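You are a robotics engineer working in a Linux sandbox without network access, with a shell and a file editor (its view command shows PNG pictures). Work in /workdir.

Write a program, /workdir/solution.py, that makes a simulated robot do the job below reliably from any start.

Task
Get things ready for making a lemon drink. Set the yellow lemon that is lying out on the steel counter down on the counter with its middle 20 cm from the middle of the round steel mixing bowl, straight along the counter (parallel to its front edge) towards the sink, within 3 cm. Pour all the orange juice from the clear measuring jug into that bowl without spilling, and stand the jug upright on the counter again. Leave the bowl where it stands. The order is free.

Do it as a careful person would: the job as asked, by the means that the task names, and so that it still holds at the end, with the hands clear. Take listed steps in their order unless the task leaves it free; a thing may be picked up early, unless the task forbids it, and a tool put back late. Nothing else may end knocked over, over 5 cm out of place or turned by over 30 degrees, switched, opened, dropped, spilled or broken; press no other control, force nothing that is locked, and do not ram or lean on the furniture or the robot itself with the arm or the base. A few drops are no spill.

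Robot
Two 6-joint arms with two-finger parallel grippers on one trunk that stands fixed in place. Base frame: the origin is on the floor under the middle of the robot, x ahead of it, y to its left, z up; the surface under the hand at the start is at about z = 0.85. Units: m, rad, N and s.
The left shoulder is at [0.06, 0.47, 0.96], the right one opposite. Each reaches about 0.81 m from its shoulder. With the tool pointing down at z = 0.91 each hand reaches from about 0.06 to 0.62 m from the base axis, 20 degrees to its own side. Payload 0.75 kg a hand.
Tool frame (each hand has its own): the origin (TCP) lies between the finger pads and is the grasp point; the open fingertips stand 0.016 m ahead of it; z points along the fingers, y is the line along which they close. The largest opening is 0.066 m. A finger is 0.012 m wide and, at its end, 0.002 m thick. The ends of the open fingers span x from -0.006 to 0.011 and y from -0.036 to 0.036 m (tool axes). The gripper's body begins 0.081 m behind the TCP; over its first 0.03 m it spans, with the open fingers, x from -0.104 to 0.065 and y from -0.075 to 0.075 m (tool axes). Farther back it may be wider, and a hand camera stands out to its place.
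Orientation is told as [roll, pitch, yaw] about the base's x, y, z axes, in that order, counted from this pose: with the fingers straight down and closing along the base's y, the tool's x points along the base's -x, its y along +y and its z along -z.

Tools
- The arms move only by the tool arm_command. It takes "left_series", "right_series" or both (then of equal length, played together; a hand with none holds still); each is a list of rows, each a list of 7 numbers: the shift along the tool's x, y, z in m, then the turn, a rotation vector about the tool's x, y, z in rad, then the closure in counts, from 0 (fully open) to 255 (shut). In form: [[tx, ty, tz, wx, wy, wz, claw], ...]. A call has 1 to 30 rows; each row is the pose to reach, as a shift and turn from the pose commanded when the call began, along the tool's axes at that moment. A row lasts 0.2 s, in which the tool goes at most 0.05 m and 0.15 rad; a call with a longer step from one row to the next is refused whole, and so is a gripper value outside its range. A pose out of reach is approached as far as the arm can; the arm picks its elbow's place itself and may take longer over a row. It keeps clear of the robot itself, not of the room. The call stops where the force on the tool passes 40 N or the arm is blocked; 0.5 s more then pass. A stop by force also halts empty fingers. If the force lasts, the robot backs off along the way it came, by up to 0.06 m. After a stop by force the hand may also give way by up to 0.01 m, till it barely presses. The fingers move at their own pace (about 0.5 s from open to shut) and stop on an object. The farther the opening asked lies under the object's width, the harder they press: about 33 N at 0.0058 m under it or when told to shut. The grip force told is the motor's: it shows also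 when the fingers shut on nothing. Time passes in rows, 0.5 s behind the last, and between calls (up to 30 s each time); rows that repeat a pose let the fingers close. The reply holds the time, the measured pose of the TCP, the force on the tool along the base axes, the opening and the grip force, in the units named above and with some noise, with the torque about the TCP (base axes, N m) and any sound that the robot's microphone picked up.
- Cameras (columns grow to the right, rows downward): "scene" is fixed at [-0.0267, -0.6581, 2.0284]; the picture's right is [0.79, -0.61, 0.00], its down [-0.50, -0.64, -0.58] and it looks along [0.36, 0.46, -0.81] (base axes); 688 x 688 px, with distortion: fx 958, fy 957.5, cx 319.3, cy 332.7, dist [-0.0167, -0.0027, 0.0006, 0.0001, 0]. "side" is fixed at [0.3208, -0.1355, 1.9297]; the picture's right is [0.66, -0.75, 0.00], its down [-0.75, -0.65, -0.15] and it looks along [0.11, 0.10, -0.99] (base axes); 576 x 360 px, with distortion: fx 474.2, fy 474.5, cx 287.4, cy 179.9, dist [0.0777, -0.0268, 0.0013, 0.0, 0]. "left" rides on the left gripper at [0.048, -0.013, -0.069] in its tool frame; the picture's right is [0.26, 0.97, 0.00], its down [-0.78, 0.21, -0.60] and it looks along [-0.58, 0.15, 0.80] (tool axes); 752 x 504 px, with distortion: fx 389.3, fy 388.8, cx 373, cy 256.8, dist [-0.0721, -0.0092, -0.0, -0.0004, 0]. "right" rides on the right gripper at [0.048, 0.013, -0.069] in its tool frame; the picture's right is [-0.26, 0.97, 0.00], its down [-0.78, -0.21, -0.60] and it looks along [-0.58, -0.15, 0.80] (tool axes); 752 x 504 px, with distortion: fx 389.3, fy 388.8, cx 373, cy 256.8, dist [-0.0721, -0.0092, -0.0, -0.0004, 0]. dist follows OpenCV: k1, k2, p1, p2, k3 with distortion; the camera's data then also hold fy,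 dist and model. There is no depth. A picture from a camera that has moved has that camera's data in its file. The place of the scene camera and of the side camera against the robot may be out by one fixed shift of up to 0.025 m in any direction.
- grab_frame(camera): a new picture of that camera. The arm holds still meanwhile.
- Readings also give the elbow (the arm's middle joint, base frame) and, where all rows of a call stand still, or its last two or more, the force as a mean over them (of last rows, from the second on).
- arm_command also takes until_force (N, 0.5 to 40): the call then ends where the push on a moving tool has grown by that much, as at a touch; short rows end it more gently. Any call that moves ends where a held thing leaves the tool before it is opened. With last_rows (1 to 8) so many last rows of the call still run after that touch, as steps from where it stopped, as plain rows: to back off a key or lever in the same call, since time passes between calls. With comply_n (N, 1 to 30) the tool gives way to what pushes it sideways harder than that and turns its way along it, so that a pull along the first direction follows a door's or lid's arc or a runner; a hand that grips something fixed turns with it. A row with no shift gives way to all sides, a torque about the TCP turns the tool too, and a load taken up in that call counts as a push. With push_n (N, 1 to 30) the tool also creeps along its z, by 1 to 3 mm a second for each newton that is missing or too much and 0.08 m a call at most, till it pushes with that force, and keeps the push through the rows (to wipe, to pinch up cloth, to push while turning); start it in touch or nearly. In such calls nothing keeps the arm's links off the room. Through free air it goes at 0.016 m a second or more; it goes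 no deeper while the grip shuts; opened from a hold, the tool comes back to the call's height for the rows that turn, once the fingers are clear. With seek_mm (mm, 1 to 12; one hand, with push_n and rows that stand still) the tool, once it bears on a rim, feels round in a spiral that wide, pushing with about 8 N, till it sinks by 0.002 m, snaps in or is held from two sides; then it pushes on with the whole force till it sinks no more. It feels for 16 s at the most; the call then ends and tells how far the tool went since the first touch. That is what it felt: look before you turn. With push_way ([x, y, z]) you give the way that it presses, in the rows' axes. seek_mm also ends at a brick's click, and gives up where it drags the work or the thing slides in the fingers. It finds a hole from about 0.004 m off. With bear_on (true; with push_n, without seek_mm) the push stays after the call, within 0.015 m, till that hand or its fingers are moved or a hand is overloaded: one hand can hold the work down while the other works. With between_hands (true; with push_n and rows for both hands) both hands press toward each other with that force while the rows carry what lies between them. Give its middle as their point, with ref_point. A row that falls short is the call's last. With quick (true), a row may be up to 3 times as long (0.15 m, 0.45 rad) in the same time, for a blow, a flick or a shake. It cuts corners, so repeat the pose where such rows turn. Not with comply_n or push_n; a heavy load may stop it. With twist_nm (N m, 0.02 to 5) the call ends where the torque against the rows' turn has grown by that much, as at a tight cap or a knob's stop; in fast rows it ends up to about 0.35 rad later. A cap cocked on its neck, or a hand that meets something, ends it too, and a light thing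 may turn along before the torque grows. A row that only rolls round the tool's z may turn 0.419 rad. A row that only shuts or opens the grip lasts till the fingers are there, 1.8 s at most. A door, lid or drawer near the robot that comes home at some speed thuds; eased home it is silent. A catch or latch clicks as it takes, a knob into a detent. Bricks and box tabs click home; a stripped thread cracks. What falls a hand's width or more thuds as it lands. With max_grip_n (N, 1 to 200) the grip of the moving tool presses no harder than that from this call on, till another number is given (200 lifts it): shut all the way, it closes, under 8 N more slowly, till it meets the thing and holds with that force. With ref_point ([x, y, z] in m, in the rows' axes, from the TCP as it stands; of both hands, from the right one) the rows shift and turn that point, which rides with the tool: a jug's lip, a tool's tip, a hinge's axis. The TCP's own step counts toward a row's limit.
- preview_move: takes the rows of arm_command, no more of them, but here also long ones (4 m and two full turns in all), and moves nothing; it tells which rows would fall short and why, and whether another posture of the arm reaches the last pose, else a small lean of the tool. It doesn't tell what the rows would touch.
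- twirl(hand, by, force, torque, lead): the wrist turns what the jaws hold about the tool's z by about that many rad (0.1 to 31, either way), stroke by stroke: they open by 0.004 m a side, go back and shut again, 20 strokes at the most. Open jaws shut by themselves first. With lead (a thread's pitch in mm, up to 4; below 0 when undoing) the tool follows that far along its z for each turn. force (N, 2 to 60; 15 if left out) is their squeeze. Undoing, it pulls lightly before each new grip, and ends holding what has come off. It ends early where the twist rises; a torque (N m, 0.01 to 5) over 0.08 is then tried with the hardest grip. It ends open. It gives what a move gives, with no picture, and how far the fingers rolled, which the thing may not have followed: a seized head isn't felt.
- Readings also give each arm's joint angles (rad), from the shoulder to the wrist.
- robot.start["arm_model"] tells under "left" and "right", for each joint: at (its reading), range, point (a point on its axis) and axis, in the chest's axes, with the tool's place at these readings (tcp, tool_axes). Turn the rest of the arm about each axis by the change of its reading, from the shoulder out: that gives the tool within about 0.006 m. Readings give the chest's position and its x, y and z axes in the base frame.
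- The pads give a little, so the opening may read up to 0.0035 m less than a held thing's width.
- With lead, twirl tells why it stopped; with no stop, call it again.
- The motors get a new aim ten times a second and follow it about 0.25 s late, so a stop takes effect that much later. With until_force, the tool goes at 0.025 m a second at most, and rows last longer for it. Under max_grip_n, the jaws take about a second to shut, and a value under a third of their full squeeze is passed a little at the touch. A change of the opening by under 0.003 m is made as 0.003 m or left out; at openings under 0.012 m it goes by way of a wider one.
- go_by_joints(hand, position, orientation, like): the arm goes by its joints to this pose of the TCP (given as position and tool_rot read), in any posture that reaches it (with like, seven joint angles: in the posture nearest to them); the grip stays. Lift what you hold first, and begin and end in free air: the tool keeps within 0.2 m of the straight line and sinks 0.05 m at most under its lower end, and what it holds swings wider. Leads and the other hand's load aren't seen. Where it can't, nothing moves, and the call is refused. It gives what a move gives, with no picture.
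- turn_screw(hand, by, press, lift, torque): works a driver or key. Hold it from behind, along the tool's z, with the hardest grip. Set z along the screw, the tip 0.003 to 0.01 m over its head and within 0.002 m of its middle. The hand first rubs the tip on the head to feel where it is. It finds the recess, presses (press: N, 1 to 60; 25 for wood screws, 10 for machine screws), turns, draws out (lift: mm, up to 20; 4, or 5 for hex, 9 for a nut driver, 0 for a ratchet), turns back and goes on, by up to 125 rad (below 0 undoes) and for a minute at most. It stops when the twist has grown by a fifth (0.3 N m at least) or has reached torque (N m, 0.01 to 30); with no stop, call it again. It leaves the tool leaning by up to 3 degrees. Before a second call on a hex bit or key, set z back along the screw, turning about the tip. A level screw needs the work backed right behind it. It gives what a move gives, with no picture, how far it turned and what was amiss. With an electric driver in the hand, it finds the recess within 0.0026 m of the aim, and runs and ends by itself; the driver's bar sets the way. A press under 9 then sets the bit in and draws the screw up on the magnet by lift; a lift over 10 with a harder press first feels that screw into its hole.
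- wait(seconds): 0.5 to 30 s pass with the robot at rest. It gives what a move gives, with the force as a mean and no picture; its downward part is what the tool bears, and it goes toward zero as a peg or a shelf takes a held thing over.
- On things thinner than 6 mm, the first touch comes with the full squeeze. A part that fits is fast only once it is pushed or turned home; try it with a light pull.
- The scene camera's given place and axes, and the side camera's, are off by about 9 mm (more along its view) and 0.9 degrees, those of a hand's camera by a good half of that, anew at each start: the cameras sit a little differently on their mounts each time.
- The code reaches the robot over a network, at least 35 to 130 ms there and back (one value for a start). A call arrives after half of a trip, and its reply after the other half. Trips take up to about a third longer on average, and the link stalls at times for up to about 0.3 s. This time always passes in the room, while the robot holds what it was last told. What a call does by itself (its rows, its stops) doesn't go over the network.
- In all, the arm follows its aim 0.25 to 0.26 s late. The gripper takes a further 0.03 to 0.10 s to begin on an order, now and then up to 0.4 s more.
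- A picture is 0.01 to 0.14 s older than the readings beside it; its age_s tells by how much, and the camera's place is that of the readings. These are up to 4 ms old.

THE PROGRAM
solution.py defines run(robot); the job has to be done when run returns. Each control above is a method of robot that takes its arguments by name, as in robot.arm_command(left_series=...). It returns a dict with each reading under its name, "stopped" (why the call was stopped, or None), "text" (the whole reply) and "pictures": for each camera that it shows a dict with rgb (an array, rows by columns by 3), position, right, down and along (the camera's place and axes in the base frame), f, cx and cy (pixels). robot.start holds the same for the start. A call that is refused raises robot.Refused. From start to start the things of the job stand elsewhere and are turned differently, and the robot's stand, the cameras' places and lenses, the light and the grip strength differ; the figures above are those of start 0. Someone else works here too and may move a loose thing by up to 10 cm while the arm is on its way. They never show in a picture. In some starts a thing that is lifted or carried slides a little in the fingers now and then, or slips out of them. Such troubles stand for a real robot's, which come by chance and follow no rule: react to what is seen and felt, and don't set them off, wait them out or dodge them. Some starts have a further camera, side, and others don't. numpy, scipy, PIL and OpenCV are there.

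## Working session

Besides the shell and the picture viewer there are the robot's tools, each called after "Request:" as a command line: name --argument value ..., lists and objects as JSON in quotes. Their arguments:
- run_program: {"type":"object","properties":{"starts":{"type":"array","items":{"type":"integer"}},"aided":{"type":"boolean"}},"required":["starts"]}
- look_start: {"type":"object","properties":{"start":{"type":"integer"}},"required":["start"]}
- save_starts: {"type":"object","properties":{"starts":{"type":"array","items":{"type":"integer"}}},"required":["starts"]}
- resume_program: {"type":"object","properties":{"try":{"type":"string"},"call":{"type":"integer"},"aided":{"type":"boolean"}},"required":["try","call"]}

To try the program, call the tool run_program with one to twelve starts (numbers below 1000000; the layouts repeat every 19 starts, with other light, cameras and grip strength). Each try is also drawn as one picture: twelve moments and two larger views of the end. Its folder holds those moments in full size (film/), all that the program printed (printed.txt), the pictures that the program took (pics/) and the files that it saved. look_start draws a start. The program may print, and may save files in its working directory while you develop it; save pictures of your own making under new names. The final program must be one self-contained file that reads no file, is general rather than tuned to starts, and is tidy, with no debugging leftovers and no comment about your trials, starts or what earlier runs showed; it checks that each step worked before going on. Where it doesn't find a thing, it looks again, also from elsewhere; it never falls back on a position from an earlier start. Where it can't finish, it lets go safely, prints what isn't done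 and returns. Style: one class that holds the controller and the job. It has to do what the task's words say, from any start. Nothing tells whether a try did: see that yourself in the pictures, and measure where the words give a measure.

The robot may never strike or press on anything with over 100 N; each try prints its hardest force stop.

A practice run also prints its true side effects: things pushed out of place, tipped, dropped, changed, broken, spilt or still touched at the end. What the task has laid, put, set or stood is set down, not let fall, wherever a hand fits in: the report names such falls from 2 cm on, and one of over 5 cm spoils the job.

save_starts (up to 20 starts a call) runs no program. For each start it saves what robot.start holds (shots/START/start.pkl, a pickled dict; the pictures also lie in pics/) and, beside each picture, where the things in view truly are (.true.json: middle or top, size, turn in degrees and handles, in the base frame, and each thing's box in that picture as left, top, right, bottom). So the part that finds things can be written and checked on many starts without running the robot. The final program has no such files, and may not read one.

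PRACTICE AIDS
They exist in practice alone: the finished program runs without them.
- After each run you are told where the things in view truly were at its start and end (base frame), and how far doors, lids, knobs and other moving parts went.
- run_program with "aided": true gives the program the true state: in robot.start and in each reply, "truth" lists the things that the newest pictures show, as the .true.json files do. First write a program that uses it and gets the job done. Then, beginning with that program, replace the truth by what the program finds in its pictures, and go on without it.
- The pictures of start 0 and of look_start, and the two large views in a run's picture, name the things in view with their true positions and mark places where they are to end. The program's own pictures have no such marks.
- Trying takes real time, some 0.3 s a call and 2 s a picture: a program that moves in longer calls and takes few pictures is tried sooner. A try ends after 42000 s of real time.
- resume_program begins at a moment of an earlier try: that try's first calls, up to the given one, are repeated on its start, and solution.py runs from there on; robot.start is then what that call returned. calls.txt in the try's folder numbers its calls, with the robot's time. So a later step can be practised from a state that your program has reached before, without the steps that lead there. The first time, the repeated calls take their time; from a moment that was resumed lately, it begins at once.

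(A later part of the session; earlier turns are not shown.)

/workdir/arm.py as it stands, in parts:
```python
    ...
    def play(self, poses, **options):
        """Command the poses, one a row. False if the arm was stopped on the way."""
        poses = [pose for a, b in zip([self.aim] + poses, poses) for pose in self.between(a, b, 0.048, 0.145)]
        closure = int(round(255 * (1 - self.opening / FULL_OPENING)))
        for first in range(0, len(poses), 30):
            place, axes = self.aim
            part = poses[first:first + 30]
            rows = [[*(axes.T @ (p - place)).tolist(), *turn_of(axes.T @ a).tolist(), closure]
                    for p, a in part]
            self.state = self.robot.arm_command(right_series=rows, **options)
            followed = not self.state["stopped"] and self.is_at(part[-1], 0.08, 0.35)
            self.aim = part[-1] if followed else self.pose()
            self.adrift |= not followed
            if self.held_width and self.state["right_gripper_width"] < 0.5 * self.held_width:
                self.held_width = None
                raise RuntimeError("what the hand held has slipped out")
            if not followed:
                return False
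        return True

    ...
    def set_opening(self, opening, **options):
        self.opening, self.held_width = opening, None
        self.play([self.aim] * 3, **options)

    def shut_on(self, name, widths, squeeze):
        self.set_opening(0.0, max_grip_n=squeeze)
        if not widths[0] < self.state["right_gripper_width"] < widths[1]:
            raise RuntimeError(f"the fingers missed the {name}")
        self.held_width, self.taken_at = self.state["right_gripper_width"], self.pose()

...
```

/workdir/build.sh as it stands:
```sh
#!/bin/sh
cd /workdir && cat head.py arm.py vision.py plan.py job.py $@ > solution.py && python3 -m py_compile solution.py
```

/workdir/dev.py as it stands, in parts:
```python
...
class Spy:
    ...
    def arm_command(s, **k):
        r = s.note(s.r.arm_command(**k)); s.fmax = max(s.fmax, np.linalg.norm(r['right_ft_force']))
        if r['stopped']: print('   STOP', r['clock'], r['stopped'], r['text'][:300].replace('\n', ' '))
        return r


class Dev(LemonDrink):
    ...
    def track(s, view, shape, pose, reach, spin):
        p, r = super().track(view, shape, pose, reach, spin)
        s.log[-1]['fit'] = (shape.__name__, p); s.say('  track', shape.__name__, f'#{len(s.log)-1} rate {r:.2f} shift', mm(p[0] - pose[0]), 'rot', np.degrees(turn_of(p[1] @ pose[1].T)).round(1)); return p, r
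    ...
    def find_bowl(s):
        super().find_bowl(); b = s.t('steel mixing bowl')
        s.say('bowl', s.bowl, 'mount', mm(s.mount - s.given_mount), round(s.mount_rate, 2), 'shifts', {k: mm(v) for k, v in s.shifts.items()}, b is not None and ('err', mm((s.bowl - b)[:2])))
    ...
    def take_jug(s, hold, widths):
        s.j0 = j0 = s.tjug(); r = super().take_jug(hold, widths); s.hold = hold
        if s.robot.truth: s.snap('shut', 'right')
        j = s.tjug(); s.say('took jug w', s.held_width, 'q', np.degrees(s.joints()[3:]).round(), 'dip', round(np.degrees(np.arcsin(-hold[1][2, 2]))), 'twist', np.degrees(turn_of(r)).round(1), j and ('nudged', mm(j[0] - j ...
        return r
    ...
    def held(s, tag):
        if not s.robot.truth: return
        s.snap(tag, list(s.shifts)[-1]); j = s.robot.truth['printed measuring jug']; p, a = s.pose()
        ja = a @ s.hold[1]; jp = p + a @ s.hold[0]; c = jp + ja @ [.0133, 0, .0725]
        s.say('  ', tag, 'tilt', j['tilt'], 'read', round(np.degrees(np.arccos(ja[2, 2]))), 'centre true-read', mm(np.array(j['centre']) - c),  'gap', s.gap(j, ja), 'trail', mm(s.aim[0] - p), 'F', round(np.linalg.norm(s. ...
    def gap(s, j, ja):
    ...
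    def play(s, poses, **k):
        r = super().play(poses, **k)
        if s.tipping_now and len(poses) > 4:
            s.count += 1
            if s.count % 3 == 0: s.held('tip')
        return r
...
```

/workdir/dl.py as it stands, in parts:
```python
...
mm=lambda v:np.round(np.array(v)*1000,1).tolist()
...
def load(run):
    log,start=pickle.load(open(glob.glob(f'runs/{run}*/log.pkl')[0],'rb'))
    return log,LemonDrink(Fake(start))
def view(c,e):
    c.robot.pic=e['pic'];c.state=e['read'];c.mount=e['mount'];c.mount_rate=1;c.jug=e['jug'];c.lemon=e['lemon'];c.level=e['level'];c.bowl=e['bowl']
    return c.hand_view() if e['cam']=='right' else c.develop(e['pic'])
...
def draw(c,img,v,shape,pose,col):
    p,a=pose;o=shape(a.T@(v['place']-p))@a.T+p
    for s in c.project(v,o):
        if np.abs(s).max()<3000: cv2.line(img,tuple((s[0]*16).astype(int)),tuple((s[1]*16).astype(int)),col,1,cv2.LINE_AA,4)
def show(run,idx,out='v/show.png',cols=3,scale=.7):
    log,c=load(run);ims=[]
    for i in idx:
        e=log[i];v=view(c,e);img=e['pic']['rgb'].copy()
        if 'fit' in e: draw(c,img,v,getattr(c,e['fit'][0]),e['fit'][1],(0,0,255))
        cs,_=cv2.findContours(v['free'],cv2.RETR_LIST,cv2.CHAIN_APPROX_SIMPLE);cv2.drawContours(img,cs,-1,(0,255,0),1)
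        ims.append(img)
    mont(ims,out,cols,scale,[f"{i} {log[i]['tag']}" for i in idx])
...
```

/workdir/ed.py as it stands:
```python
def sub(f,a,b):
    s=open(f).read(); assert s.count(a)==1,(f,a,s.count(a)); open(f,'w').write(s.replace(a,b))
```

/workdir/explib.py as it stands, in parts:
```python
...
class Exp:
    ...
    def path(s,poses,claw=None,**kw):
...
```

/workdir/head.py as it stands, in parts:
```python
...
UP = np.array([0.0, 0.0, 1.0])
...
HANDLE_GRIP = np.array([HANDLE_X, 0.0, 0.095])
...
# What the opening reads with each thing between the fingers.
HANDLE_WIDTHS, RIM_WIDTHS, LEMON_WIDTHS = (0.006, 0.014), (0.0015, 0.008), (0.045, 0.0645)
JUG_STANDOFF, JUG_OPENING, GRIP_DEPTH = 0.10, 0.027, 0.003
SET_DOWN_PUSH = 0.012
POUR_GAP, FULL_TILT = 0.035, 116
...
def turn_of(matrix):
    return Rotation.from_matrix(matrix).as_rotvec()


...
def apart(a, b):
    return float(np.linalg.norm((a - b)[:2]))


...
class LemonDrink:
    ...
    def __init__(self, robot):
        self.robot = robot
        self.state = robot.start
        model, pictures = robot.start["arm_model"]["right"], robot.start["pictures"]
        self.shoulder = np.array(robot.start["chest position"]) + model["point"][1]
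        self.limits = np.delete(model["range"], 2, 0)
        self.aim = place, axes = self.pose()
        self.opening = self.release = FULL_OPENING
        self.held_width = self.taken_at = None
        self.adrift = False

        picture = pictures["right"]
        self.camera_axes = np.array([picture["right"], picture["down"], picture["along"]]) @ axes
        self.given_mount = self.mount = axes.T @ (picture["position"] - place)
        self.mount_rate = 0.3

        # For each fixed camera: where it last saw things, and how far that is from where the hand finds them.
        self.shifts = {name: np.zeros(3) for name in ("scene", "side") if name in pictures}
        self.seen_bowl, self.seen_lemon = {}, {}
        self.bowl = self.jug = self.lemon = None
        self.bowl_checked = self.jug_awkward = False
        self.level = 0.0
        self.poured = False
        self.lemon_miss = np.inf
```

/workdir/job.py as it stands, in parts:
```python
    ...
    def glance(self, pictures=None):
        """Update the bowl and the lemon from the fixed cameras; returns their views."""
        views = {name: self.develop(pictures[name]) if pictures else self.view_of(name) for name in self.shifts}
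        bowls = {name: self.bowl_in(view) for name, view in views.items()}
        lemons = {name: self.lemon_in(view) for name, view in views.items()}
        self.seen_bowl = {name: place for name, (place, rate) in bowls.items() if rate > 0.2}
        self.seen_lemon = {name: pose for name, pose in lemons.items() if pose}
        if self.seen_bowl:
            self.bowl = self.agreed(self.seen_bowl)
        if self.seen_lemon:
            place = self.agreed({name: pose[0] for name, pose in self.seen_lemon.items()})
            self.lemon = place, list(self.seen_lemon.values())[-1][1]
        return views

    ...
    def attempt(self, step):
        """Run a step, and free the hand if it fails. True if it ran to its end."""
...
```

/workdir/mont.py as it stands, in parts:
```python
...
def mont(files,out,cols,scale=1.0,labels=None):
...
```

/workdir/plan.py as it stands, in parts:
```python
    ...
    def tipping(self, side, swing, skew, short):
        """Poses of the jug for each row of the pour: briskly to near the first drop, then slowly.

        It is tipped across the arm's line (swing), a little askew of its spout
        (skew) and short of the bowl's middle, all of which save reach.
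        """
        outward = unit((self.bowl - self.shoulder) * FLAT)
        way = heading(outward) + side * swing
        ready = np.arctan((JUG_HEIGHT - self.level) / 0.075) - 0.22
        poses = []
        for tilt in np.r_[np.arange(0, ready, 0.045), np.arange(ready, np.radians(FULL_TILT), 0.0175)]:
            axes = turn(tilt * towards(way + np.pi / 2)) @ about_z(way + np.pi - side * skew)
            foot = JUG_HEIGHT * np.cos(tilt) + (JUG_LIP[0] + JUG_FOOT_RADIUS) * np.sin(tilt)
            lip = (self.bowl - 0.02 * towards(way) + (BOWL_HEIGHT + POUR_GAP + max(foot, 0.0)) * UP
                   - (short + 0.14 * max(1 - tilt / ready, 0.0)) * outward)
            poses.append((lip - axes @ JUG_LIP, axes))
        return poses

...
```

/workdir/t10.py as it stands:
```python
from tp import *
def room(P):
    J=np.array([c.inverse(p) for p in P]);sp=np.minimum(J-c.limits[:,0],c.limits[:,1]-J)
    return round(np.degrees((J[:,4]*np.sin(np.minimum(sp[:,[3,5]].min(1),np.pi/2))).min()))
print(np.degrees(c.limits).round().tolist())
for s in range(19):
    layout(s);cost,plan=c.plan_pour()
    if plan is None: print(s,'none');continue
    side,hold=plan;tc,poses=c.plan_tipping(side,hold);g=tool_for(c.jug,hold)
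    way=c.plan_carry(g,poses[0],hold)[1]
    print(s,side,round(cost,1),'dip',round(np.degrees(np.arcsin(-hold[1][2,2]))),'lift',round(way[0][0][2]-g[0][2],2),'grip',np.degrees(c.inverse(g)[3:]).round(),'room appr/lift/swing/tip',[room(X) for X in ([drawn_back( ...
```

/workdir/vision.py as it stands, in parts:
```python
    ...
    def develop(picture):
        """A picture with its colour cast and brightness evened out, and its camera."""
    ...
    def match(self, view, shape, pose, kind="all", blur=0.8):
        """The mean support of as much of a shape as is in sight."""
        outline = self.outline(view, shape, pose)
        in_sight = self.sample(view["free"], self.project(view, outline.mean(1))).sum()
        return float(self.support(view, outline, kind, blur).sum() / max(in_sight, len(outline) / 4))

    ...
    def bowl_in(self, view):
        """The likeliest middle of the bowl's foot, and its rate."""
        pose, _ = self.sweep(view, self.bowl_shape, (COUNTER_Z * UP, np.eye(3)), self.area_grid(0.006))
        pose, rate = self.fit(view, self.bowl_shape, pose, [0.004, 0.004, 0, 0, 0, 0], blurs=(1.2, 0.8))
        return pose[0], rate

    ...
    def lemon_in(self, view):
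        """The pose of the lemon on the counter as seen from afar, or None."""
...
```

View /workdir/runs/015_start39/film.png

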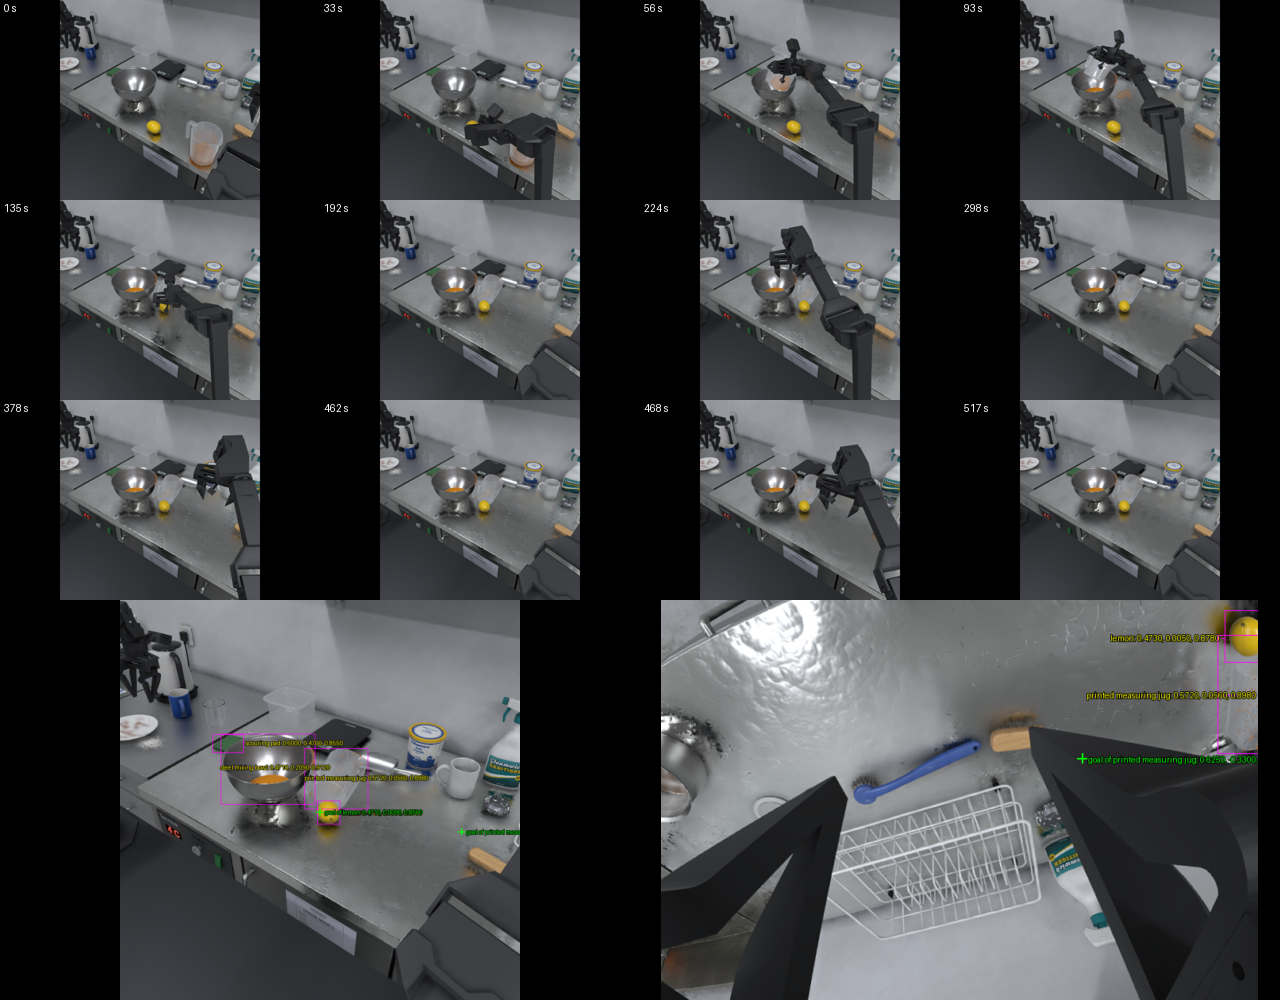

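```bash
cd /workdir; python3 -c "
from dl import *
log,c=load('015_start39')
print([(i,e['tag'],e['read']['right_gripper_width'],e['read']['right_grasp_force']) for i,e in enumerate(log[:17])])
mont([log[i]['pic']['rgb'] for i in (5,6,7,9,15,16)],'v/show.png',3,.7,['5','6','7','9','15','16'])
"; ls runs/015_start39/pics | head -30; cat runs/015_start42/dev.txt | cut -c1-180 | head -22
```

```text
[(0, 'view', 0.0661, 0.1), (1, 'view', 0.0661, 0.1), (2, 'view', 0.0661, 0.1), (3, 'view', 0.027, 0.0), (4, 'view', 0.027, 0.1), (5, 'view', 0.027, 0.0), (6, 'pre', 0.027, 0.0), (7, 'shut', 0.008, 33.3), (8, 'staged', 0.0061, 32.9), (9, 'inhand', 0.0061, 32.9), (10, 'tip', 0.0061, 33.4), (11, 'tip', 0.0061, 32.6), (12, 'tip', 0.0057, 33.1), (13, 'tip', 0.0053, 33.0), (14, 'tip', 0.0042, 32.5), (15, 'down', 0.0038, 32.7), (16, 'free', 0.0661, 0.1)]
000_left.json
000_left.png
000_right.json
000_right.png
000_scene.json
000_scene.png
000_side.json
000_side.png
003_right.json
003_right.png
004_scene.json
004_scene.png
005_side.json
005_side.png
008_right.json
008_right.png
011_right.json
011_right.png
015_right.json
015_right.png
017_right.json
017_right.png
020_right.json
020_right.png
022_right.json
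022_right.png
024_right.json
024_right.png
031_scene.json
031_scene.png
[5]   track bowl_shape #0 rate 0.44 shift [9, 21, 2] rot [-1.5 -2.2 -1. ]
[5] bowl [0.468 0.093 0.85 ] mount [-1, -2, 5] 0.51 shifts {'scene': [-7, 30, 0], 'side': [-1, 30, 0]} ('err', [7, 6])
[12]   jug_in #1 match 0.46 juice 0.62
[12] jug [ 0.357 -0.465  0.85 ] 8 level 0.0265 ('err', [2, -4, 1], -2)
[20]   track filled_jug_shape #2 rate 0.34 shift [16, 1, 7] rot [-2.3 -3.8  2.9]
[26]   track filled_jug_shape #3 rate 0.30 shift [3, 3, 2] rot [0.3 0.8 0. ]
[30]   track filled_jug_shape #4 rate 0.39 shift [-4, 1, 3] rot [ 0.1  1.3 -0.9]
[33]   track filled_jug_shape #5 rate 0.34 shift [-2, 0, 2] rot [ 0.9  0.8 -0.4]
[38]   pre-shut jug [0, -4, 0] -1 handle in read tool [0, -10, 9]
[40] took jug w 0.0095 q [-57.  85. 131.] dip 32 twist [2.2 3.9 0. ] ('nudged', [2, -3, 1], -1)
[53]    staged tilt 10 read 0 centre true-read [6, -6, -16] gap (6, 'lipz', 145, 'lip', [-75, -105]) trail [-3, -4, 30] F 14 w 0.0095
[53] tip span 0.57 bowl [0.468 0.093 0.85 ]
[62]    tip tilt 60 read 51 centre true-read [-2, 3, 1] gap (53, 'lipz', 99, 'lip', [-13, 25]) trail [2, -2, 6] F 6 w 0.0095
[69]    tip tilt 83 read 75 centre true-read [4, 1, 13] gap (56, 'lipz', 52, 'lip', [-12, 25]) trail [-6, -11, 33] F 24 w 0.0088
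[76]    tip tilt 106 read 99 centre true-read [10, -4, 18] gap (106, 'lipz', 63, 'lip', [-10, 18]) trail [0, -1, 3] F 5 w 0.0088
[90]    tip tilt 101 read 97 centre true-read [10, -7, 16] gap (101, 'lipz', 64, 'lip', [-5, 17]) trail [-7, -9, 36] F 10 w 0.0088
[96]    tip tilt 44 read 39 centre true-read [2, -5, 0] gap (50, 'lipz', 140, 'lip', [-20, -2]) trail [-4, -11, 34] F 32 w 0.0088
[98] stand shift [0, 0, 0] 0
[116]   down printed measuring jug [0.37, -0.463, 0.923] tilt 1 foot 0.848 trail [-3, -2, 0]
[120]   free [([0.32, -0.1, 0.878], -90.0, 0), ([0.368, -0.463, 0.922], 9.0, 0)]
[126]   jug_in #18 match 0.47 juice 0.03
[126] jug [ 0.356 -0.469  0.849] 7 level 0.0 ('err', [1, -4, 0], -2)
```

View /workdir/v/show.png

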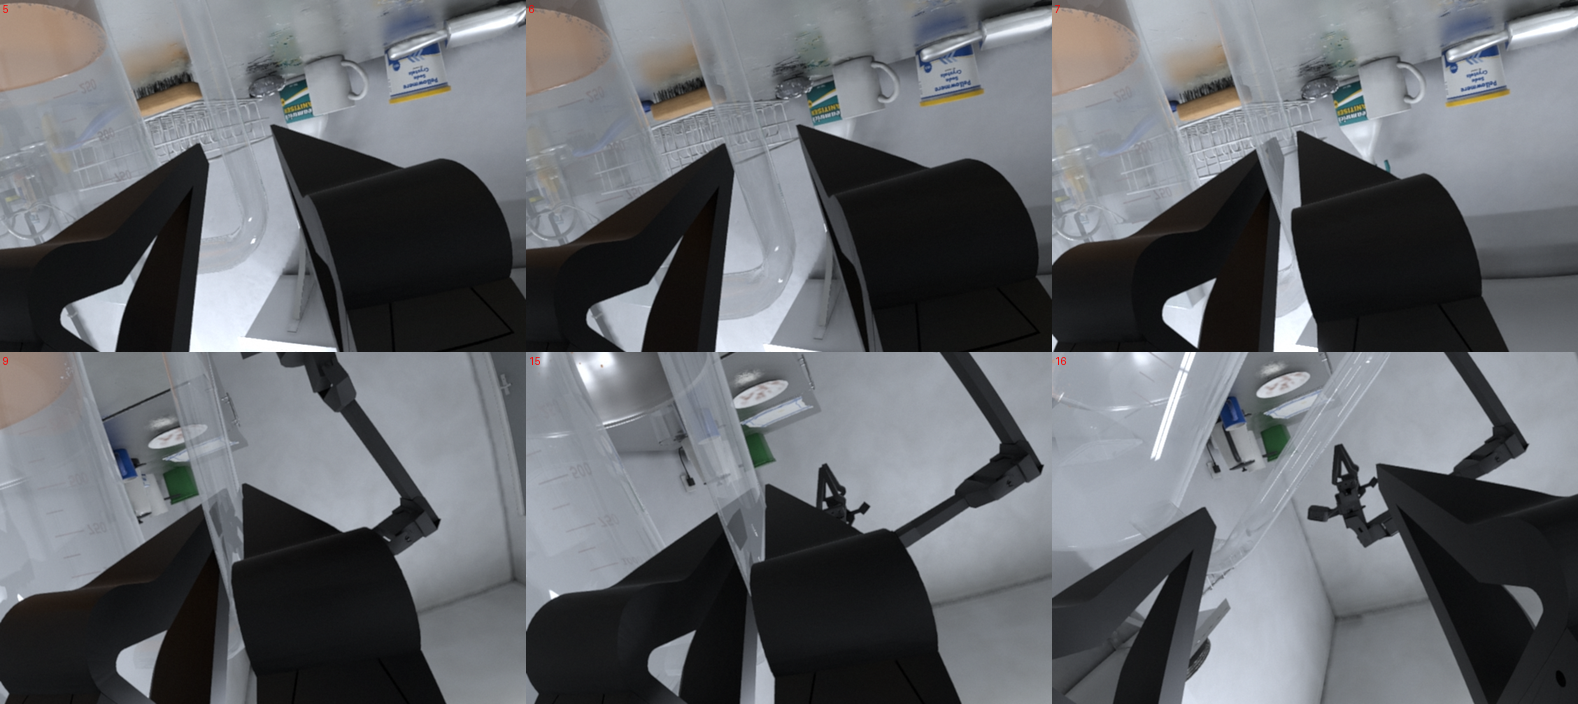

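```bash
cd /workdir; cat > t14.py <<'EOF'
from dl import *
for run in sys.argv[1:]:
    log,c=load(run);out=[]
    shuts=[i for i,e in enumerate(log) if e['tag']=='shut' and .005<e['read']['right_gripper_width']<.02]
    if not shuts: continue
    i0=shuts[-1];rel=None
    print(run,'mount',mm(log[i0]['mount']-c.given_mount))
    for i in range(i0-1,len(log)):
        e=log[i]
        if e['tag']=='free': break
        if e['cam']!='right': continue
        v=view(c,e);left,_,right=np.linalg.svd(v['axes'].T@c.camera_axes);A=left@right;P=v['tool']
        if rel is None:
            f=log[i-1]['fit'][1];v0=view(c,log[i-1]);v=view(c,e);pose=f
        else: pose=(P+A@rel[0],A@rel[1])
        if e['tag'] in('inhand2','down'): c.level=0
        elif e['tag']=='inhand': c.level=0
        pose,r=c.track(v,c.filled_jug_shape,pose,.012,.03)
        rel=(A.T@(pose[0]-P),A.T@pose[1])
        if e['tag']=='pre': r0=rel[1]
        print('  ',e['tag'].ljust(8),'w',e['read']['right_gripper_width'],'rate',round(r,2),'handle in tool',mm(rel[0]+rel[1]@HANDLE_GRIP),'rot',np.degrees(turn_of(rel[1]@r0.T)).round(1))
EOF
python3 t14.py 015_start39 015_start56 014_start33 015_start55 015_start46 015_start57 015_start42 015_start53
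```

```text
015_start39 mount [1.5, 9.2, -4.5]
   pre      w 0.027 rate 0.38 handle in tool [0.7, -1.1, -1.9] rot [0. 0. 0.]
   shut     w 0.008 rate 0.35 handle in tool [-0.6, -1.6, 2.2] rot [ 1.2 -0.1  0.6]
   inhand   w 0.0061 rate 0.33 handle in tool [-0.5, -1.5, -0.0] rot [ 1.  -0.   1.7]
   down     w 0.0038 rate 0.22 handle in tool [5.7, -7.5, 0.4] rot [ 2.8 -0.5  0.6]
015_start56 mount [-0.8, 3.2, -6.3]
   pre      w 0.027 rate 0.39 handle in tool [1.8, 0.6, -1.9] rot [0. 0. 0.]
   shut     w 0.0086 rate 0.4 handle in tool [2.4, 0.5, -2.6] rot [ 0.9 -1.5  1. ]
   inhand   w 0.0086 rate 0.36 handle in tool [0.9, -1.2, 1.9] rot [-0.4 -2.8  3. ]
   inhand2  w 0.0057 rate 0.29 handle in tool [3.8, -1.8, -6.7] rot [ 0.3 -3.5  2.2]
   down     w 0.006 rate 0.22 handle in tool [2.0, -1.9, -6.0] rot [ 1.4 -2.2  1.1]
014_start33 mount [6.0, 1.1, -7.5]
   pre      w 0.0269 rate 0.42 handle in tool [1.6, -1.3, -5.8] rot [0. 0. 0.]
   shut     w 0.0066 rate 0.38 handle in tool [1.0, -2.4, 1.0] rot [ 1.3 -0.3  0.5]
   inhand   w 0.0063 rate 0.43 handle in tool [2.6, -1.4, -3.4] rot [2.4 0.5 1.9]
   inhand2  w 0.0056 rate 0.39 handle in tool [8.6, -1.4, -4.5] rot [2.8 4.  2. ]
   down     w 0.0053 rate 0.26 handle in tool [9.2, -2.2, -2.1] rot [5.1 4.8 1.9]
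015_start55 mount [-2.8, 5.0, -7.9]
   pre      w 0.0271 rate 0.28 handle in tool [5.4, -0.2, -2.9] rot [0. 0. 0.]
   shut     w 0.0097 rate 0.16 handle in tool [2.8, 1.4, -5.2] rot [ 0.2  0.4 -0.1]
   inhand   w 0.0092 rate 0.25 handle in tool [1.2, -0.0, 1.3] rot [ 0.4 -0.7 -1.7]
   inhand2  w 0.008 rate 0.23 handle in tool [4.7, 0.5, -2.4] rot [ 0.7  0.1 -1.7]
   down     w 0.0078 rate 0.15 handle in tool [0.7, 1.9, -1.8] rot [-0.1 -1.2 -0.1]
015_start46 mount [-5.7, -6.9, 5.2]
   pre      w 0.027 rate 0.5 handle in tool [-4.4, 1.0, 1.3] rot [0. 0. 0.]
   shut     w 0.0095 rate 0.32 handle in tool [-3.6, 0.2, 0.0] rot [-0.4 -0.4 -0.5]
   inhand   w 0.0095 rate 0.44 handle in tool [-6.8, 0.0, 2.2] rot [-0.7 -0.6 -2.6]
   inhand2  w 0.0091 rate 0.44 handle in tool [-6.7, 0.1, 2.4] rot [-1.  -1.  -2.5]
   down     w 0.0091 rate 0.4 handle in tool [-2.9, 0.1, 0.7] rot [-1.6 -1.7 -1.6]
015_start57 mount [-2.2, -3.3, 6.4]
   pre      w 0.027 rate 0.44 handle in tool [-0.1, 0.4, -1.3] rot [0. 0. 0.]
   shut     w 0.009 rate 0.32 handle in tool [-8.7, -1.5, 2.4] rot [-0.   0.6 -0.3]
   inhand   w 0.0092 rate 0.32 handle in tool [-9.1, -0.4, 3.2] rot [ 0.7  3.1 -3.7]
   inhand2  w 0.0087 rate 0.29 handle in tool [-8.1, -1.7, 4.8] rot [-1.1  2.5 -0.7]
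   down     w 0.0087 rate 0.36 handle in tool [-5.0, -2.0, 8.8] rot [-1.4  3.2 -1. ]
015_start42 mount [-1.1, -2.0, 5.0]
   pre      w 0.0269 rate 0.39 handle in tool [-0.1, -1.1, -0.5] rot [0. 0. 0.]
   shut     w 0.0095 rate 0.38 handle in tool [-0.8, -0.2, -0.1] rot [-0.1 -0.7  1. ]
   inhand   w 0.0095 rate 0.2 handle in tool [-4.8, 2.4, -4.1] rot [-1.3 -0.8  3.1]
   inhand2  w 0.0088 rate 0.42 handle in tool [-3.6, -1.7, 1.7] rot [ 0.5 -2.6  6. ]
   down     w 0.0092 rate 0.28 handle in tool [0.1, -1.2, 3.7] rot [ 2.3 -1.9  1.4]
015_start53 mount [1.2, 3.6, -1.9]
   pre      w 0.027 rate 0.43 handle in tool [-2.2, 1.1, -1.2] rot [0. 0. 0.]
   shut     w 0.0087 rate 0.4 handle in tool [-3.8, 0.1, -0.6] rot [ 0.8 -0.5  1.2]
   inhand   w 0.009 rate 0.33 handle in tool [-5.6, -1.7, 1.6] rot [-1.6 -1.6  5.8]
   inhand2  w 0.0084 rate 0.39 handle in tool [-7.2, -1.4, 1.7] rot [-1.2 -2.7  3.8]
   down     w 0.0084 rate 0.25 handle in tool [-7.2, -1.0, -2.1] rot [ 1.  -2.   2.1]
```

```bash
cd /workdir; cat > t15.py <<'EOF'
from dl import *
import json,re,os
from PIL import Image
def pic(f):
    d=json.load(open(f[:-4]+'.json'));d['rgb']=np.array(Image.open(f).convert('RGB'));return d
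rows=[]
for run in sorted(glob.glob('runs/01[45]_start*')):
    log,c=load(run[5:]);b=np.array(log[0]['truth']['steel mixing bowl']['centre'])
    first={}
    for f in sorted(glob.glob(run+'/pics/*_s*.png'))[:14]:
        cam=f.split('_')[-1][:-4];v=c.develop(pic(f));p,r=c.bowl_in(v)
        first.setdefault(cam,p)
        here=c.match(v,c.bowl_shape,(first[cam],np.eye(3)))
        rows.append((run[5:],os.path.basename(f),cam,apart(p,first[cam]),r,here))
pickle.dump(rows,open('v/rows.pkl','wb'))
for cam in('scene','side'):
    R=[r for r in rows if r[2]==cam]
    print(cam,'first',np.round([r[4] for r in R if r[1].startswith('000')],2))
    print(' true',np.round(sorted(r[4] for r in R if r[3]<.01),2))
    print(' false',[(r[0],r[1],round(r[3],3),round(r[4],2),round(r[5],2)) for r in R if r[3]>=.01])
EOF
python3 t15.py
```

```text
scene first [0.38 0.39 0.39 0.29 0.36 0.4  0.35 0.41 0.42 0.37 0.38 0.36 0.41]
 true [0.22 0.23 0.23 0.24 0.29 0.29 0.3  0.3  0.33 0.34 0.35 0.35 0.35 0.36 0.36 0.36 0.36 0.36 0.36 0.37 0.37 0.37 0.37 0.37 0.37 0.37 0.37 0.37 0.37 0.38 0.38 0.38 0.38 0.38 0.39 0.39 0.39 0.39 0.39
 0.39 0.39 0.39 0.4  0.4  0.4  0.41 0.41 0.41 0.41 0.41 0.42 0.42]
 false [('014_start51', '110_scene.png', 0.395, 0.14, 0.17), ('015_start39', '031_scene.png', 0.249, 0.22, 0.11)]
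side first [0.45 0.47 0.43 0.45 0.47 0.42 0.5  0.47 0.46 0.42 0.43 0.43 0.47]
 true [0.2  0.22 0.25 0.26 0.26 0.26 0.26 0.26 0.26 0.26 0.27 0.27 0.28 0.28 0.28 0.28 0.29 0.29 0.29 0.3  0.3  0.31 0.31 0.31 0.32 0.32 0.32 0.32 0.32 0.32 0.32 0.33 0.33 0.33 0.33 0.33 0.33 0.33 0.34
 0.34 0.34 0.35 0.35 0.35 0.36 0.37 0.37 0.37 0.37 0.37 0.38 0.38 0.38 0.39 0.39 0.39 0.39 0.39 0.4  0.4  0.4  0.41 0.41 0.42 0.42 0.42 0.42 0.42 0.42 0.42 0.42 0.42 0.43 0.43 0.43 0.43 0.43 0.43
 0.43 0.43 0.43 0.43 0.43 0.44 0.44 0.44 0.44 0.44 0.44 0.44 0.44 0.45 0.45 0.45 0.45 0.45 0.45 0.45 0.45 0.45 0.46 0.46 0.46 0.46 0.46 0.46 0.47 0.47 0.47 0.47 0.47 0.47 0.47 0.47 0.47 0.47 0.47
 0.47 0.48 0.48 0.48 0.48 0.48 0.49 0.5  0.5  0.5  0.5 ]
 false []
```

```bash
cd /workdir; cat > t16.py <<'EOF'
from dl import *
import json
from PIL import Image
def pic(f):
    d=json.load(open(f[:-4]+'.json'));d['rgb']=np.array(Image.open(f).convert('RGB'));return d
ims=[]
for run,f in (('015_start39','031_scene'),('014_start51','110_scene')):
    log,c=load(run);P=pic(f'runs/{run}/pics/{f}.png');v=c.develop(P);p,r=c.bowl_in(v);img=P['rgb'].copy()
    draw(c,img,v,c.bowl_shape,(p,np.eye(3)),(255,0,0));ims.append(img)
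mont(ims,'v/show.png',2,1.0,['a','b'])
EOF
python3 t16.py
```

```text
(no output)
```

View /workdir/v/show.png

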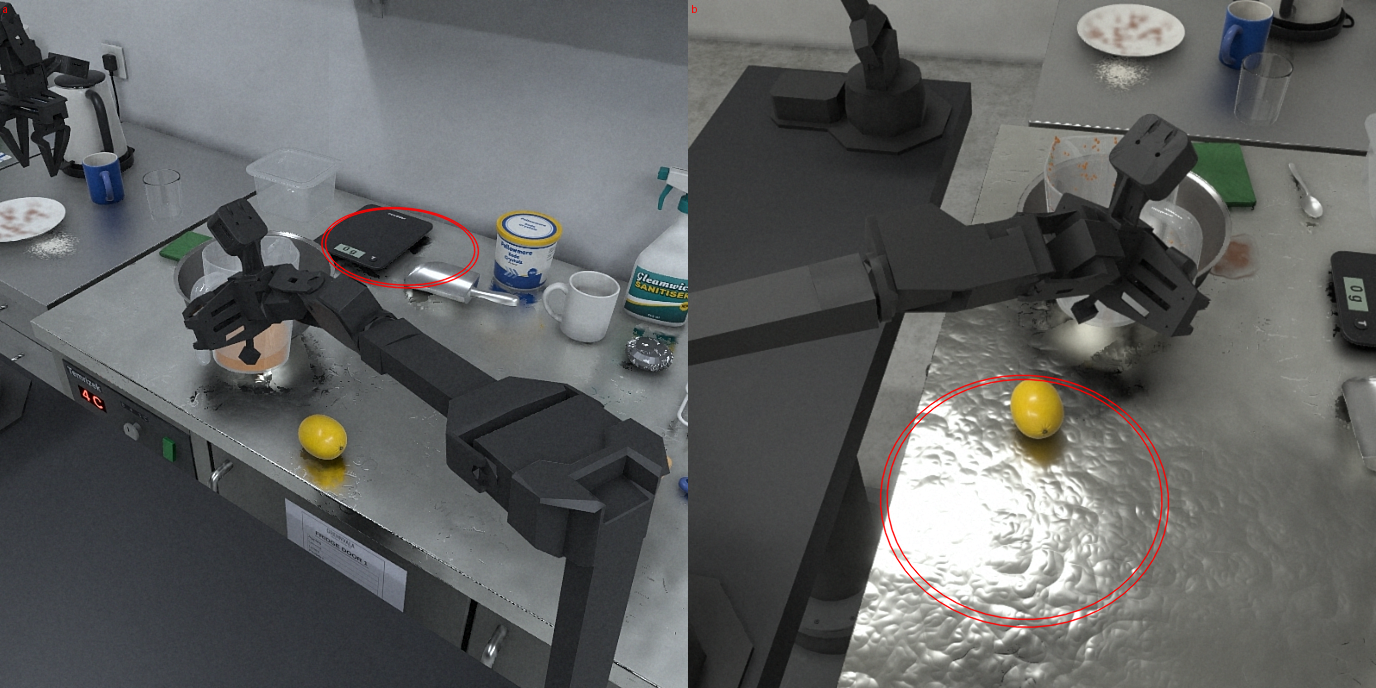

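```bash
cd /workdir; python3 - <<'EOF'
from ed import sub
sub('job.py', """        bowls = {name: self.bowl_in(view) for name, view in views.items()}
        lemons = {name: self.lemon_in(view) for name, view in views.items()}
        self.seen_bowl = {name: place for name, (place, rate) in bowls.items() if rate > 0.2}
        self.seen_lemon = {name: pose for name, pose in lemons.items() if pose}
""", """        self.seen_bowl, self.seen_lemon = {}, {}
        for name, view in views.items():
            # The farther from where the bowl was measured, the more clearly it has to show.
            place, rate = self.bowl_in(view)
            if rate > 0.18 + (apart(place + self.shifts[name], self.bowl) if self.bowl_checked else 0.0):
                self.seen_bowl[name] = place
            pose = self.lemon_in(view)
            if pose:
                self.seen_lemon[name] = pose
""")
sub('plan.py', """                   - (short + 0.14 * max(1 - tilt / ready, 0.0)) * outward)""", """                   - short * outward + max(1 - tilt / ready, 0.0) * (0.025 * UP - 0.14 * outward))""")
sub('arm.py', """            if self.held_width and self.state["right_gripper_width"] < 0.5 * self.held_width:
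                self.held_width = None
""", """            if self.taken_at and self.state["right_gripper_width"] < EMPTY_WIDTH:
                self.taken_at = None
""")
sub('arm.py', "self.opening, self.held_width = opening, None", "self.opening, self.taken_at = opening, None")
sub('arm.py', """        self.held_width, self.taken_at = self.state["right_gripper_width"], self.pose()""", """        self.taken_at = self.pose()""")
sub('head.py', "self.held_width = self.taken_at = None", "self.taken_at = None  # Where the hand took what it holds.")
sub('head.py', """HANDLE_WIDTHS, RIM_WIDTHS, LEMON_WIDTHS = (0.006, 0.014), (0.0015, 0.008), (0.045, 0.0645)
""", """HANDLE_WIDTHS, RIM_WIDTHS, LEMON_WIDTHS = (0.006, 0.014), (0.0015, 0.008), (0.045, 0.0645)
EMPTY_WIDTH = 0.001
""")
for f in ('job.py',):
    s=open(f).read().replace('self.held_width','self.taken_at');open(f,'w').write(s)
s=open('dev.py').read().replace("s.held_width","s.state['right_gripper_width']");open('dev.py','w').write(s)
EOF
grep -n "held_width" *.py | grep -v "^p[0-9]\|solution"; python3 t10.py; python3 -c "
from dl import *
from PIL import Image
mont([np.array(Image.open(f'runs/014_start51/pics/{f}.png').convert('RGB')) for f in ('000_scene',)]+[np.array(Image.open(sorted(glob.glob('runs/014_start51/pics/*_scene.png'))[-1]).convert('RGB'))],'v/show.png',2,1.0,['a','b'])"; grep -rh "gripper_width: 0.000\|gripper_width: -0\|gripper_width: 0.0 " runs/*/printed.txt | head -3
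```

```text
[[-175.0, 175.0], [-104.0, 70.0], [2.0, 178.0], [-175.0, 175.0], [-105.0, 126.0], [-175.0, 175.0]]
0 1 2.2 dip 25 lift 0.17 grip [-64.  83. 128.] room appr/lift/swing/tip [61, 66, 25, 25]
1 -1 3.0 dip 25 lift 0.17 grip [-74.  71. 131.] room appr/lift/swing/tip [49, 55, 16, 26]
2 -1 0.9 dip 25 lift 0.17 grip [-66.  79. 131.] room appr/lift/swing/tip [56, 61, 21, 20]
3 1 2.3 dip 25 lift 0.17 grip [-144.   28.  155.] room appr/lift/swing/tip [10, 12, 17, 18]
4 -1 0.6 dip 32 lift 0.17 grip [-54.  85. 128.] room appr/lift/swing/tip [62, 68, 30, 29]
5 -1 4.3 dip 25 lift 0.17 grip [-80.  61. 123.] room appr/lift/swing/tip [48, 52, 17, 26]
6 -1 3.4 dip 25 lift 0.17 grip [-73.  70. 121.] room appr/lift/swing/tip [57, 61, 18, 26]
7 1 2.8 dip 25 lift 0.17 grip [ 103.   47. -136.] room appr/lift/swing/tip [29, 34, 15, 25]
8 1 0.6 dip 32 lift 0.17 grip [  53.   86. -130.] room appr/lift/swing/tip [62, 68, 30, 29]
9 -1 6.6 dip 20 lift 0.09 grip [-73.  75. 100.] room appr/lift/swing/tip [73, 75, 9, 20]
10 1 4.4 dip 32 lift 0.17 grip [ 133.   18. -143.] room appr/lift/swing/tip [10, 12, 25, 35]
11 1 1.9 dip 25 lift 0.17 grip [  63.   89. -114.] room appr/lift/swing/tip [77, 81, 17, 18]
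12 -1 2.9 dip 25 lift 0.17 grip [-76.  66. 124.] room appr/lift/swing/tip [51, 56, 17, 26]
13 1 1.7 dip 32 lift 0.17 grip [ 132.   15. -140.] room appr/lift/swing/tip [9, 10, 26, 30]
14 none
15 -1 2.4 dip 25 lift 0.17 grip [  91.   55. -133.] room appr/lift/swing/tip [37, 42, 25, 25]
16 -1 4.4 dip 20 lift 0.17 grip [ 111.   50. -143.] room appr/lift/swing/tip [27, 31, 30, 20]
17 1 0.9 dip 32 lift 0.17 grip [-106.   30.  128.] room appr/lift/swing/tip [22, 25, 27, 28]
18 -1 1.7 dip 25 lift 0.17 grip [-106.   46.  139.] room appr/lift/swing/tip [27, 32, 17, 17]
```

View /workdir/v/show.png

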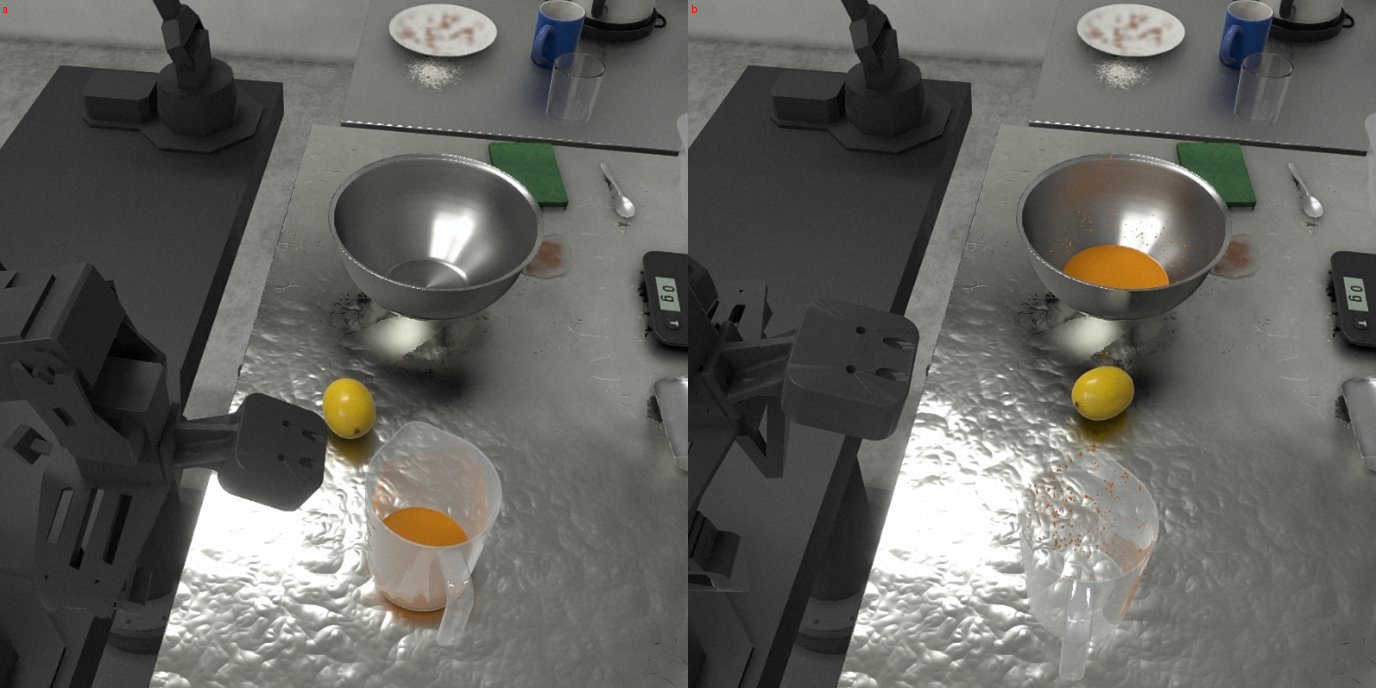

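```bash
cd /workdir; python3 - <<'EOF'
from ed import sub
sub('dev.py', "s.fmax = max(s.fmax, np.linalg.norm(r['right_ft_force']))", "s.fmax = max(s.fmax, np.linalg.norm(r['right_ft_force'])); open('w.txt', 'a').write(f\"{r['clock']:.0f}:{r['right_gripper_width'] * 1000:.1f} \")")
EOF
cat > x2.py <<'EOF'

GRIP_DEPTH = DEPTH
def run(robot):
    d = Dev(Spy(robot))
    try:
        d.glance(robot.start['pictures']); d.find_bowl(); d.attempt(d.pour_juice)
        d.opening = 0.0; d.play([d.aim] * 4); print('shut on nothing', d.state['right_gripper_width'])
    finally: pickle.dump((d.log, dict(robot.start)), open('log.pkl', 'wb'))
EOF
echo "DEPTH = -0.003" > xa.py; ./build.sh dev.py xa.py x2.py
```

```text
(no output)
```

Request:
run_program --starts '[39,56]' --aided true

```text
start 39: the program ran to its end; ended at 118 s after 70 calls; force stops 0; side effects: none; picture: runs/016_start39/film.png
truly, at the start (base frame, m): lemon middle [0.314, -0.042, 0.878], turned -102.0 degrees; steel counter top top [0.625, -0.33, 0.85], turned -90.0 degrees; printed measuring jug middle [0.323, -0.283, 0.922], turned 72.0 degrees; steel mixing bowl middle [0.471, 0.209, 0.912], turned -90.0 degrees; nail brush middle [0.543, -0.4, 0.867], turned -102.0 degrees; dish brush middle [0.553, -0.59, 0.87], turned -86.0 degrees; scouring pad middle [0.6, 0.47, 0.855]
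truly, at the end (base frame, m): lemon middle [0.314, -0.042, 0.878], turned -102.0 degrees; steel counter top top [0.625, -0.33, 0.85], turned -90.0 degrees; printed measuring jug middle [0.319, -0.281, 0.922], turned 71.0 degrees; steel mixing bowl middle [0.471, 0.209, 0.912], turned -90.0 degrees; scouring pad middle [0.6, 0.47, 0.855]; nail brush middle [0.543, -0.4, 0.867], turned -102.0 degrees
truly, parts that move: kitchen scale tare button slides from 0 (shut) to 2 (open) mm: -0 at the start, -0 to -0 on the way, -0 at the end
shut on nothing 0.0

start 56: the program ran to its end; ended at 118 s after 71 calls; force stops 0; side effects: none; picture: runs/016_start56/film.png
truly, at the start (base frame, m): lemon middle [0.304, -0.05, 0.878], turned -90.0 degrees; steel counter top top [0.625, -0.38, 0.85], turned -90.0 degrees; printed measuring jug middle [0.374, -0.369, 0.922], turned 93.0 degrees; steel mixing bowl middle [0.465, 0.17, 0.912], turned -90.0 degrees; nail brush middle [0.544, -0.45, 0.867], turned -102.0 degrees; scouring pad middle [0.6, 0.42, 0.855]; dish brush middle [0.554, -0.64, 0.87], turned -86.0 degrees
truly, at the end (base frame, m): lemon middle [0.304, -0.05, 0.878], turned -90.0 degrees; steel counter top top [0.625, -0.38, 0.85], turned -90.0 degrees; printed measuring jug middle [0.383, -0.38, 0.922], turned 95.0 degrees; steel mixing bowl middle [0.465, 0.17, 0.912], turned -90.0 degrees; nail brush middle [0.544, -0.45, 0.867], turned -102.0 degrees; scouring pad middle [0.6, 0.42, 0.855]
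truly, parts that move: fridge power switch turns from -9 (shut) to 9 (open) degrees: 9 at the start, 9 to 9 on the way, 9 at the end; kitchen scale tare button slides from 0 (shut) to 2 (open) mm: -0 at the start, -0 to -0 on the way, -0 at the end
shut on nothing 0.0
```

```bash
cd /workdir; echo "DEPTH = 0.011" > xa.py; ./build.sh dev.py xa.py x2.py
```

```text
(no output)
```

Request:
run_program --starts '[39,56]' --aided true

```text
start 39: the program ran to its end; ended at 116 s after 71 calls; force stops 0; side effects: none; picture: runs/017_start39/film.png
truly, at the start (base frame, m): lemon middle [0.314, -0.042, 0.878], turned -102.0 degrees; steel counter top top [0.625, -0.33, 0.85], turned -90.0 degrees; printed measuring jug middle [0.323, -0.283, 0.922], turned 72.0 degrees; steel mixing bowl middle [0.471, 0.209, 0.912], turned -90.0 degrees; nail brush middle [0.543, -0.4, 0.867], turned -102.0 degrees; dish brush middle [0.553, -0.59, 0.87], turned -86.0 degrees; scouring pad middle [0.6, 0.47, 0.855]
truly, at the end (base frame, m): lemon middle [0.314, -0.042, 0.878], turned -102.0 degrees; steel counter top top [0.625, -0.33, 0.85], turned -90.0 degrees; printed measuring jug middle [0.327, -0.285, 0.922], turned 76.0 degrees; steel mixing bowl middle [0.471, 0.209, 0.912], turned -90.0 degrees; scouring pad middle [0.6, 0.47, 0.855]; nail brush middle [0.543, -0.4, 0.867], turned -102.0 degrees
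truly, parts that move: kitchen scale tare button slides from 0 (shut) to 2 (open) mm: -0 at the start, -0 to -0 on the way, -0 at the end
shut on nothing 0.0

start 56: the program ran to its end; ended at 41 s after 27 calls; force stops 1, the hardest at 40 N; side effects: none; picture: runs/017_start56/film.png
truly, at the start (base frame, m): lemon middle [0.304, -0.05, 0.878], turned -90.0 degrees; steel counter top top [0.625, -0.38, 0.85], turned -90.0 degrees; printed measuring jug middle [0.374, -0.369, 0.922], turned 93.0 degrees; steel mixing bowl middle [0.465, 0.17, 0.912], turned -90.0 degrees; nail brush middle [0.544, -0.45, 0.867], turned -102.0 degrees; scouring pad middle [0.6, 0.42, 0.855]; dish brush middle [0.554, -0.64, 0.87], turned -86.0 degrees
truly, at the end (base frame, m): lemon middle [0.304, -0.05, 0.878], turned -90.0 degrees; steel counter top top [0.625, -0.38, 0.85], turned -90.0 degrees; printed measuring jug middle [0.384, -0.368, 0.922], turned 93.0 degrees; steel mixing bowl middle [0.465, 0.17, 0.912], turned -90.0 degrees; nail brush middle [0.544, -0.45, 0.867], turned -102.0 degrees; scouring pad middle [0.6, 0.42, 0.855]
   STOP 34.9 stopped in row 1 (right hand): the force on the tool passed its limit at 40 N (the readings are from after the stop); the commanded pose is now the measured one clock: 34.9 left_position: [0.3005, 0.4706, 1.1584] left_tool_rot: [0.002, 0.009, -0.002] left_ft_force: [-1.2, 0.0, -0.7] left_wrist_torque: [-0.01, -0.06, -0.05] left_gripper_width: 0.066 left_grasp_force: 0.1 left_joint angles: [0.0, -0.335, 0.0, 1.581, -0.002, 1.904, -0.003] left_elbow: [0.0178,
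pour_juice: the arm did not get there: stopped in row 1 (right hand): the force on the tool passed its limit at 40 N (the readings are from after the stop); the commanded pose is now the measured one
shut on nothing 0.0
```

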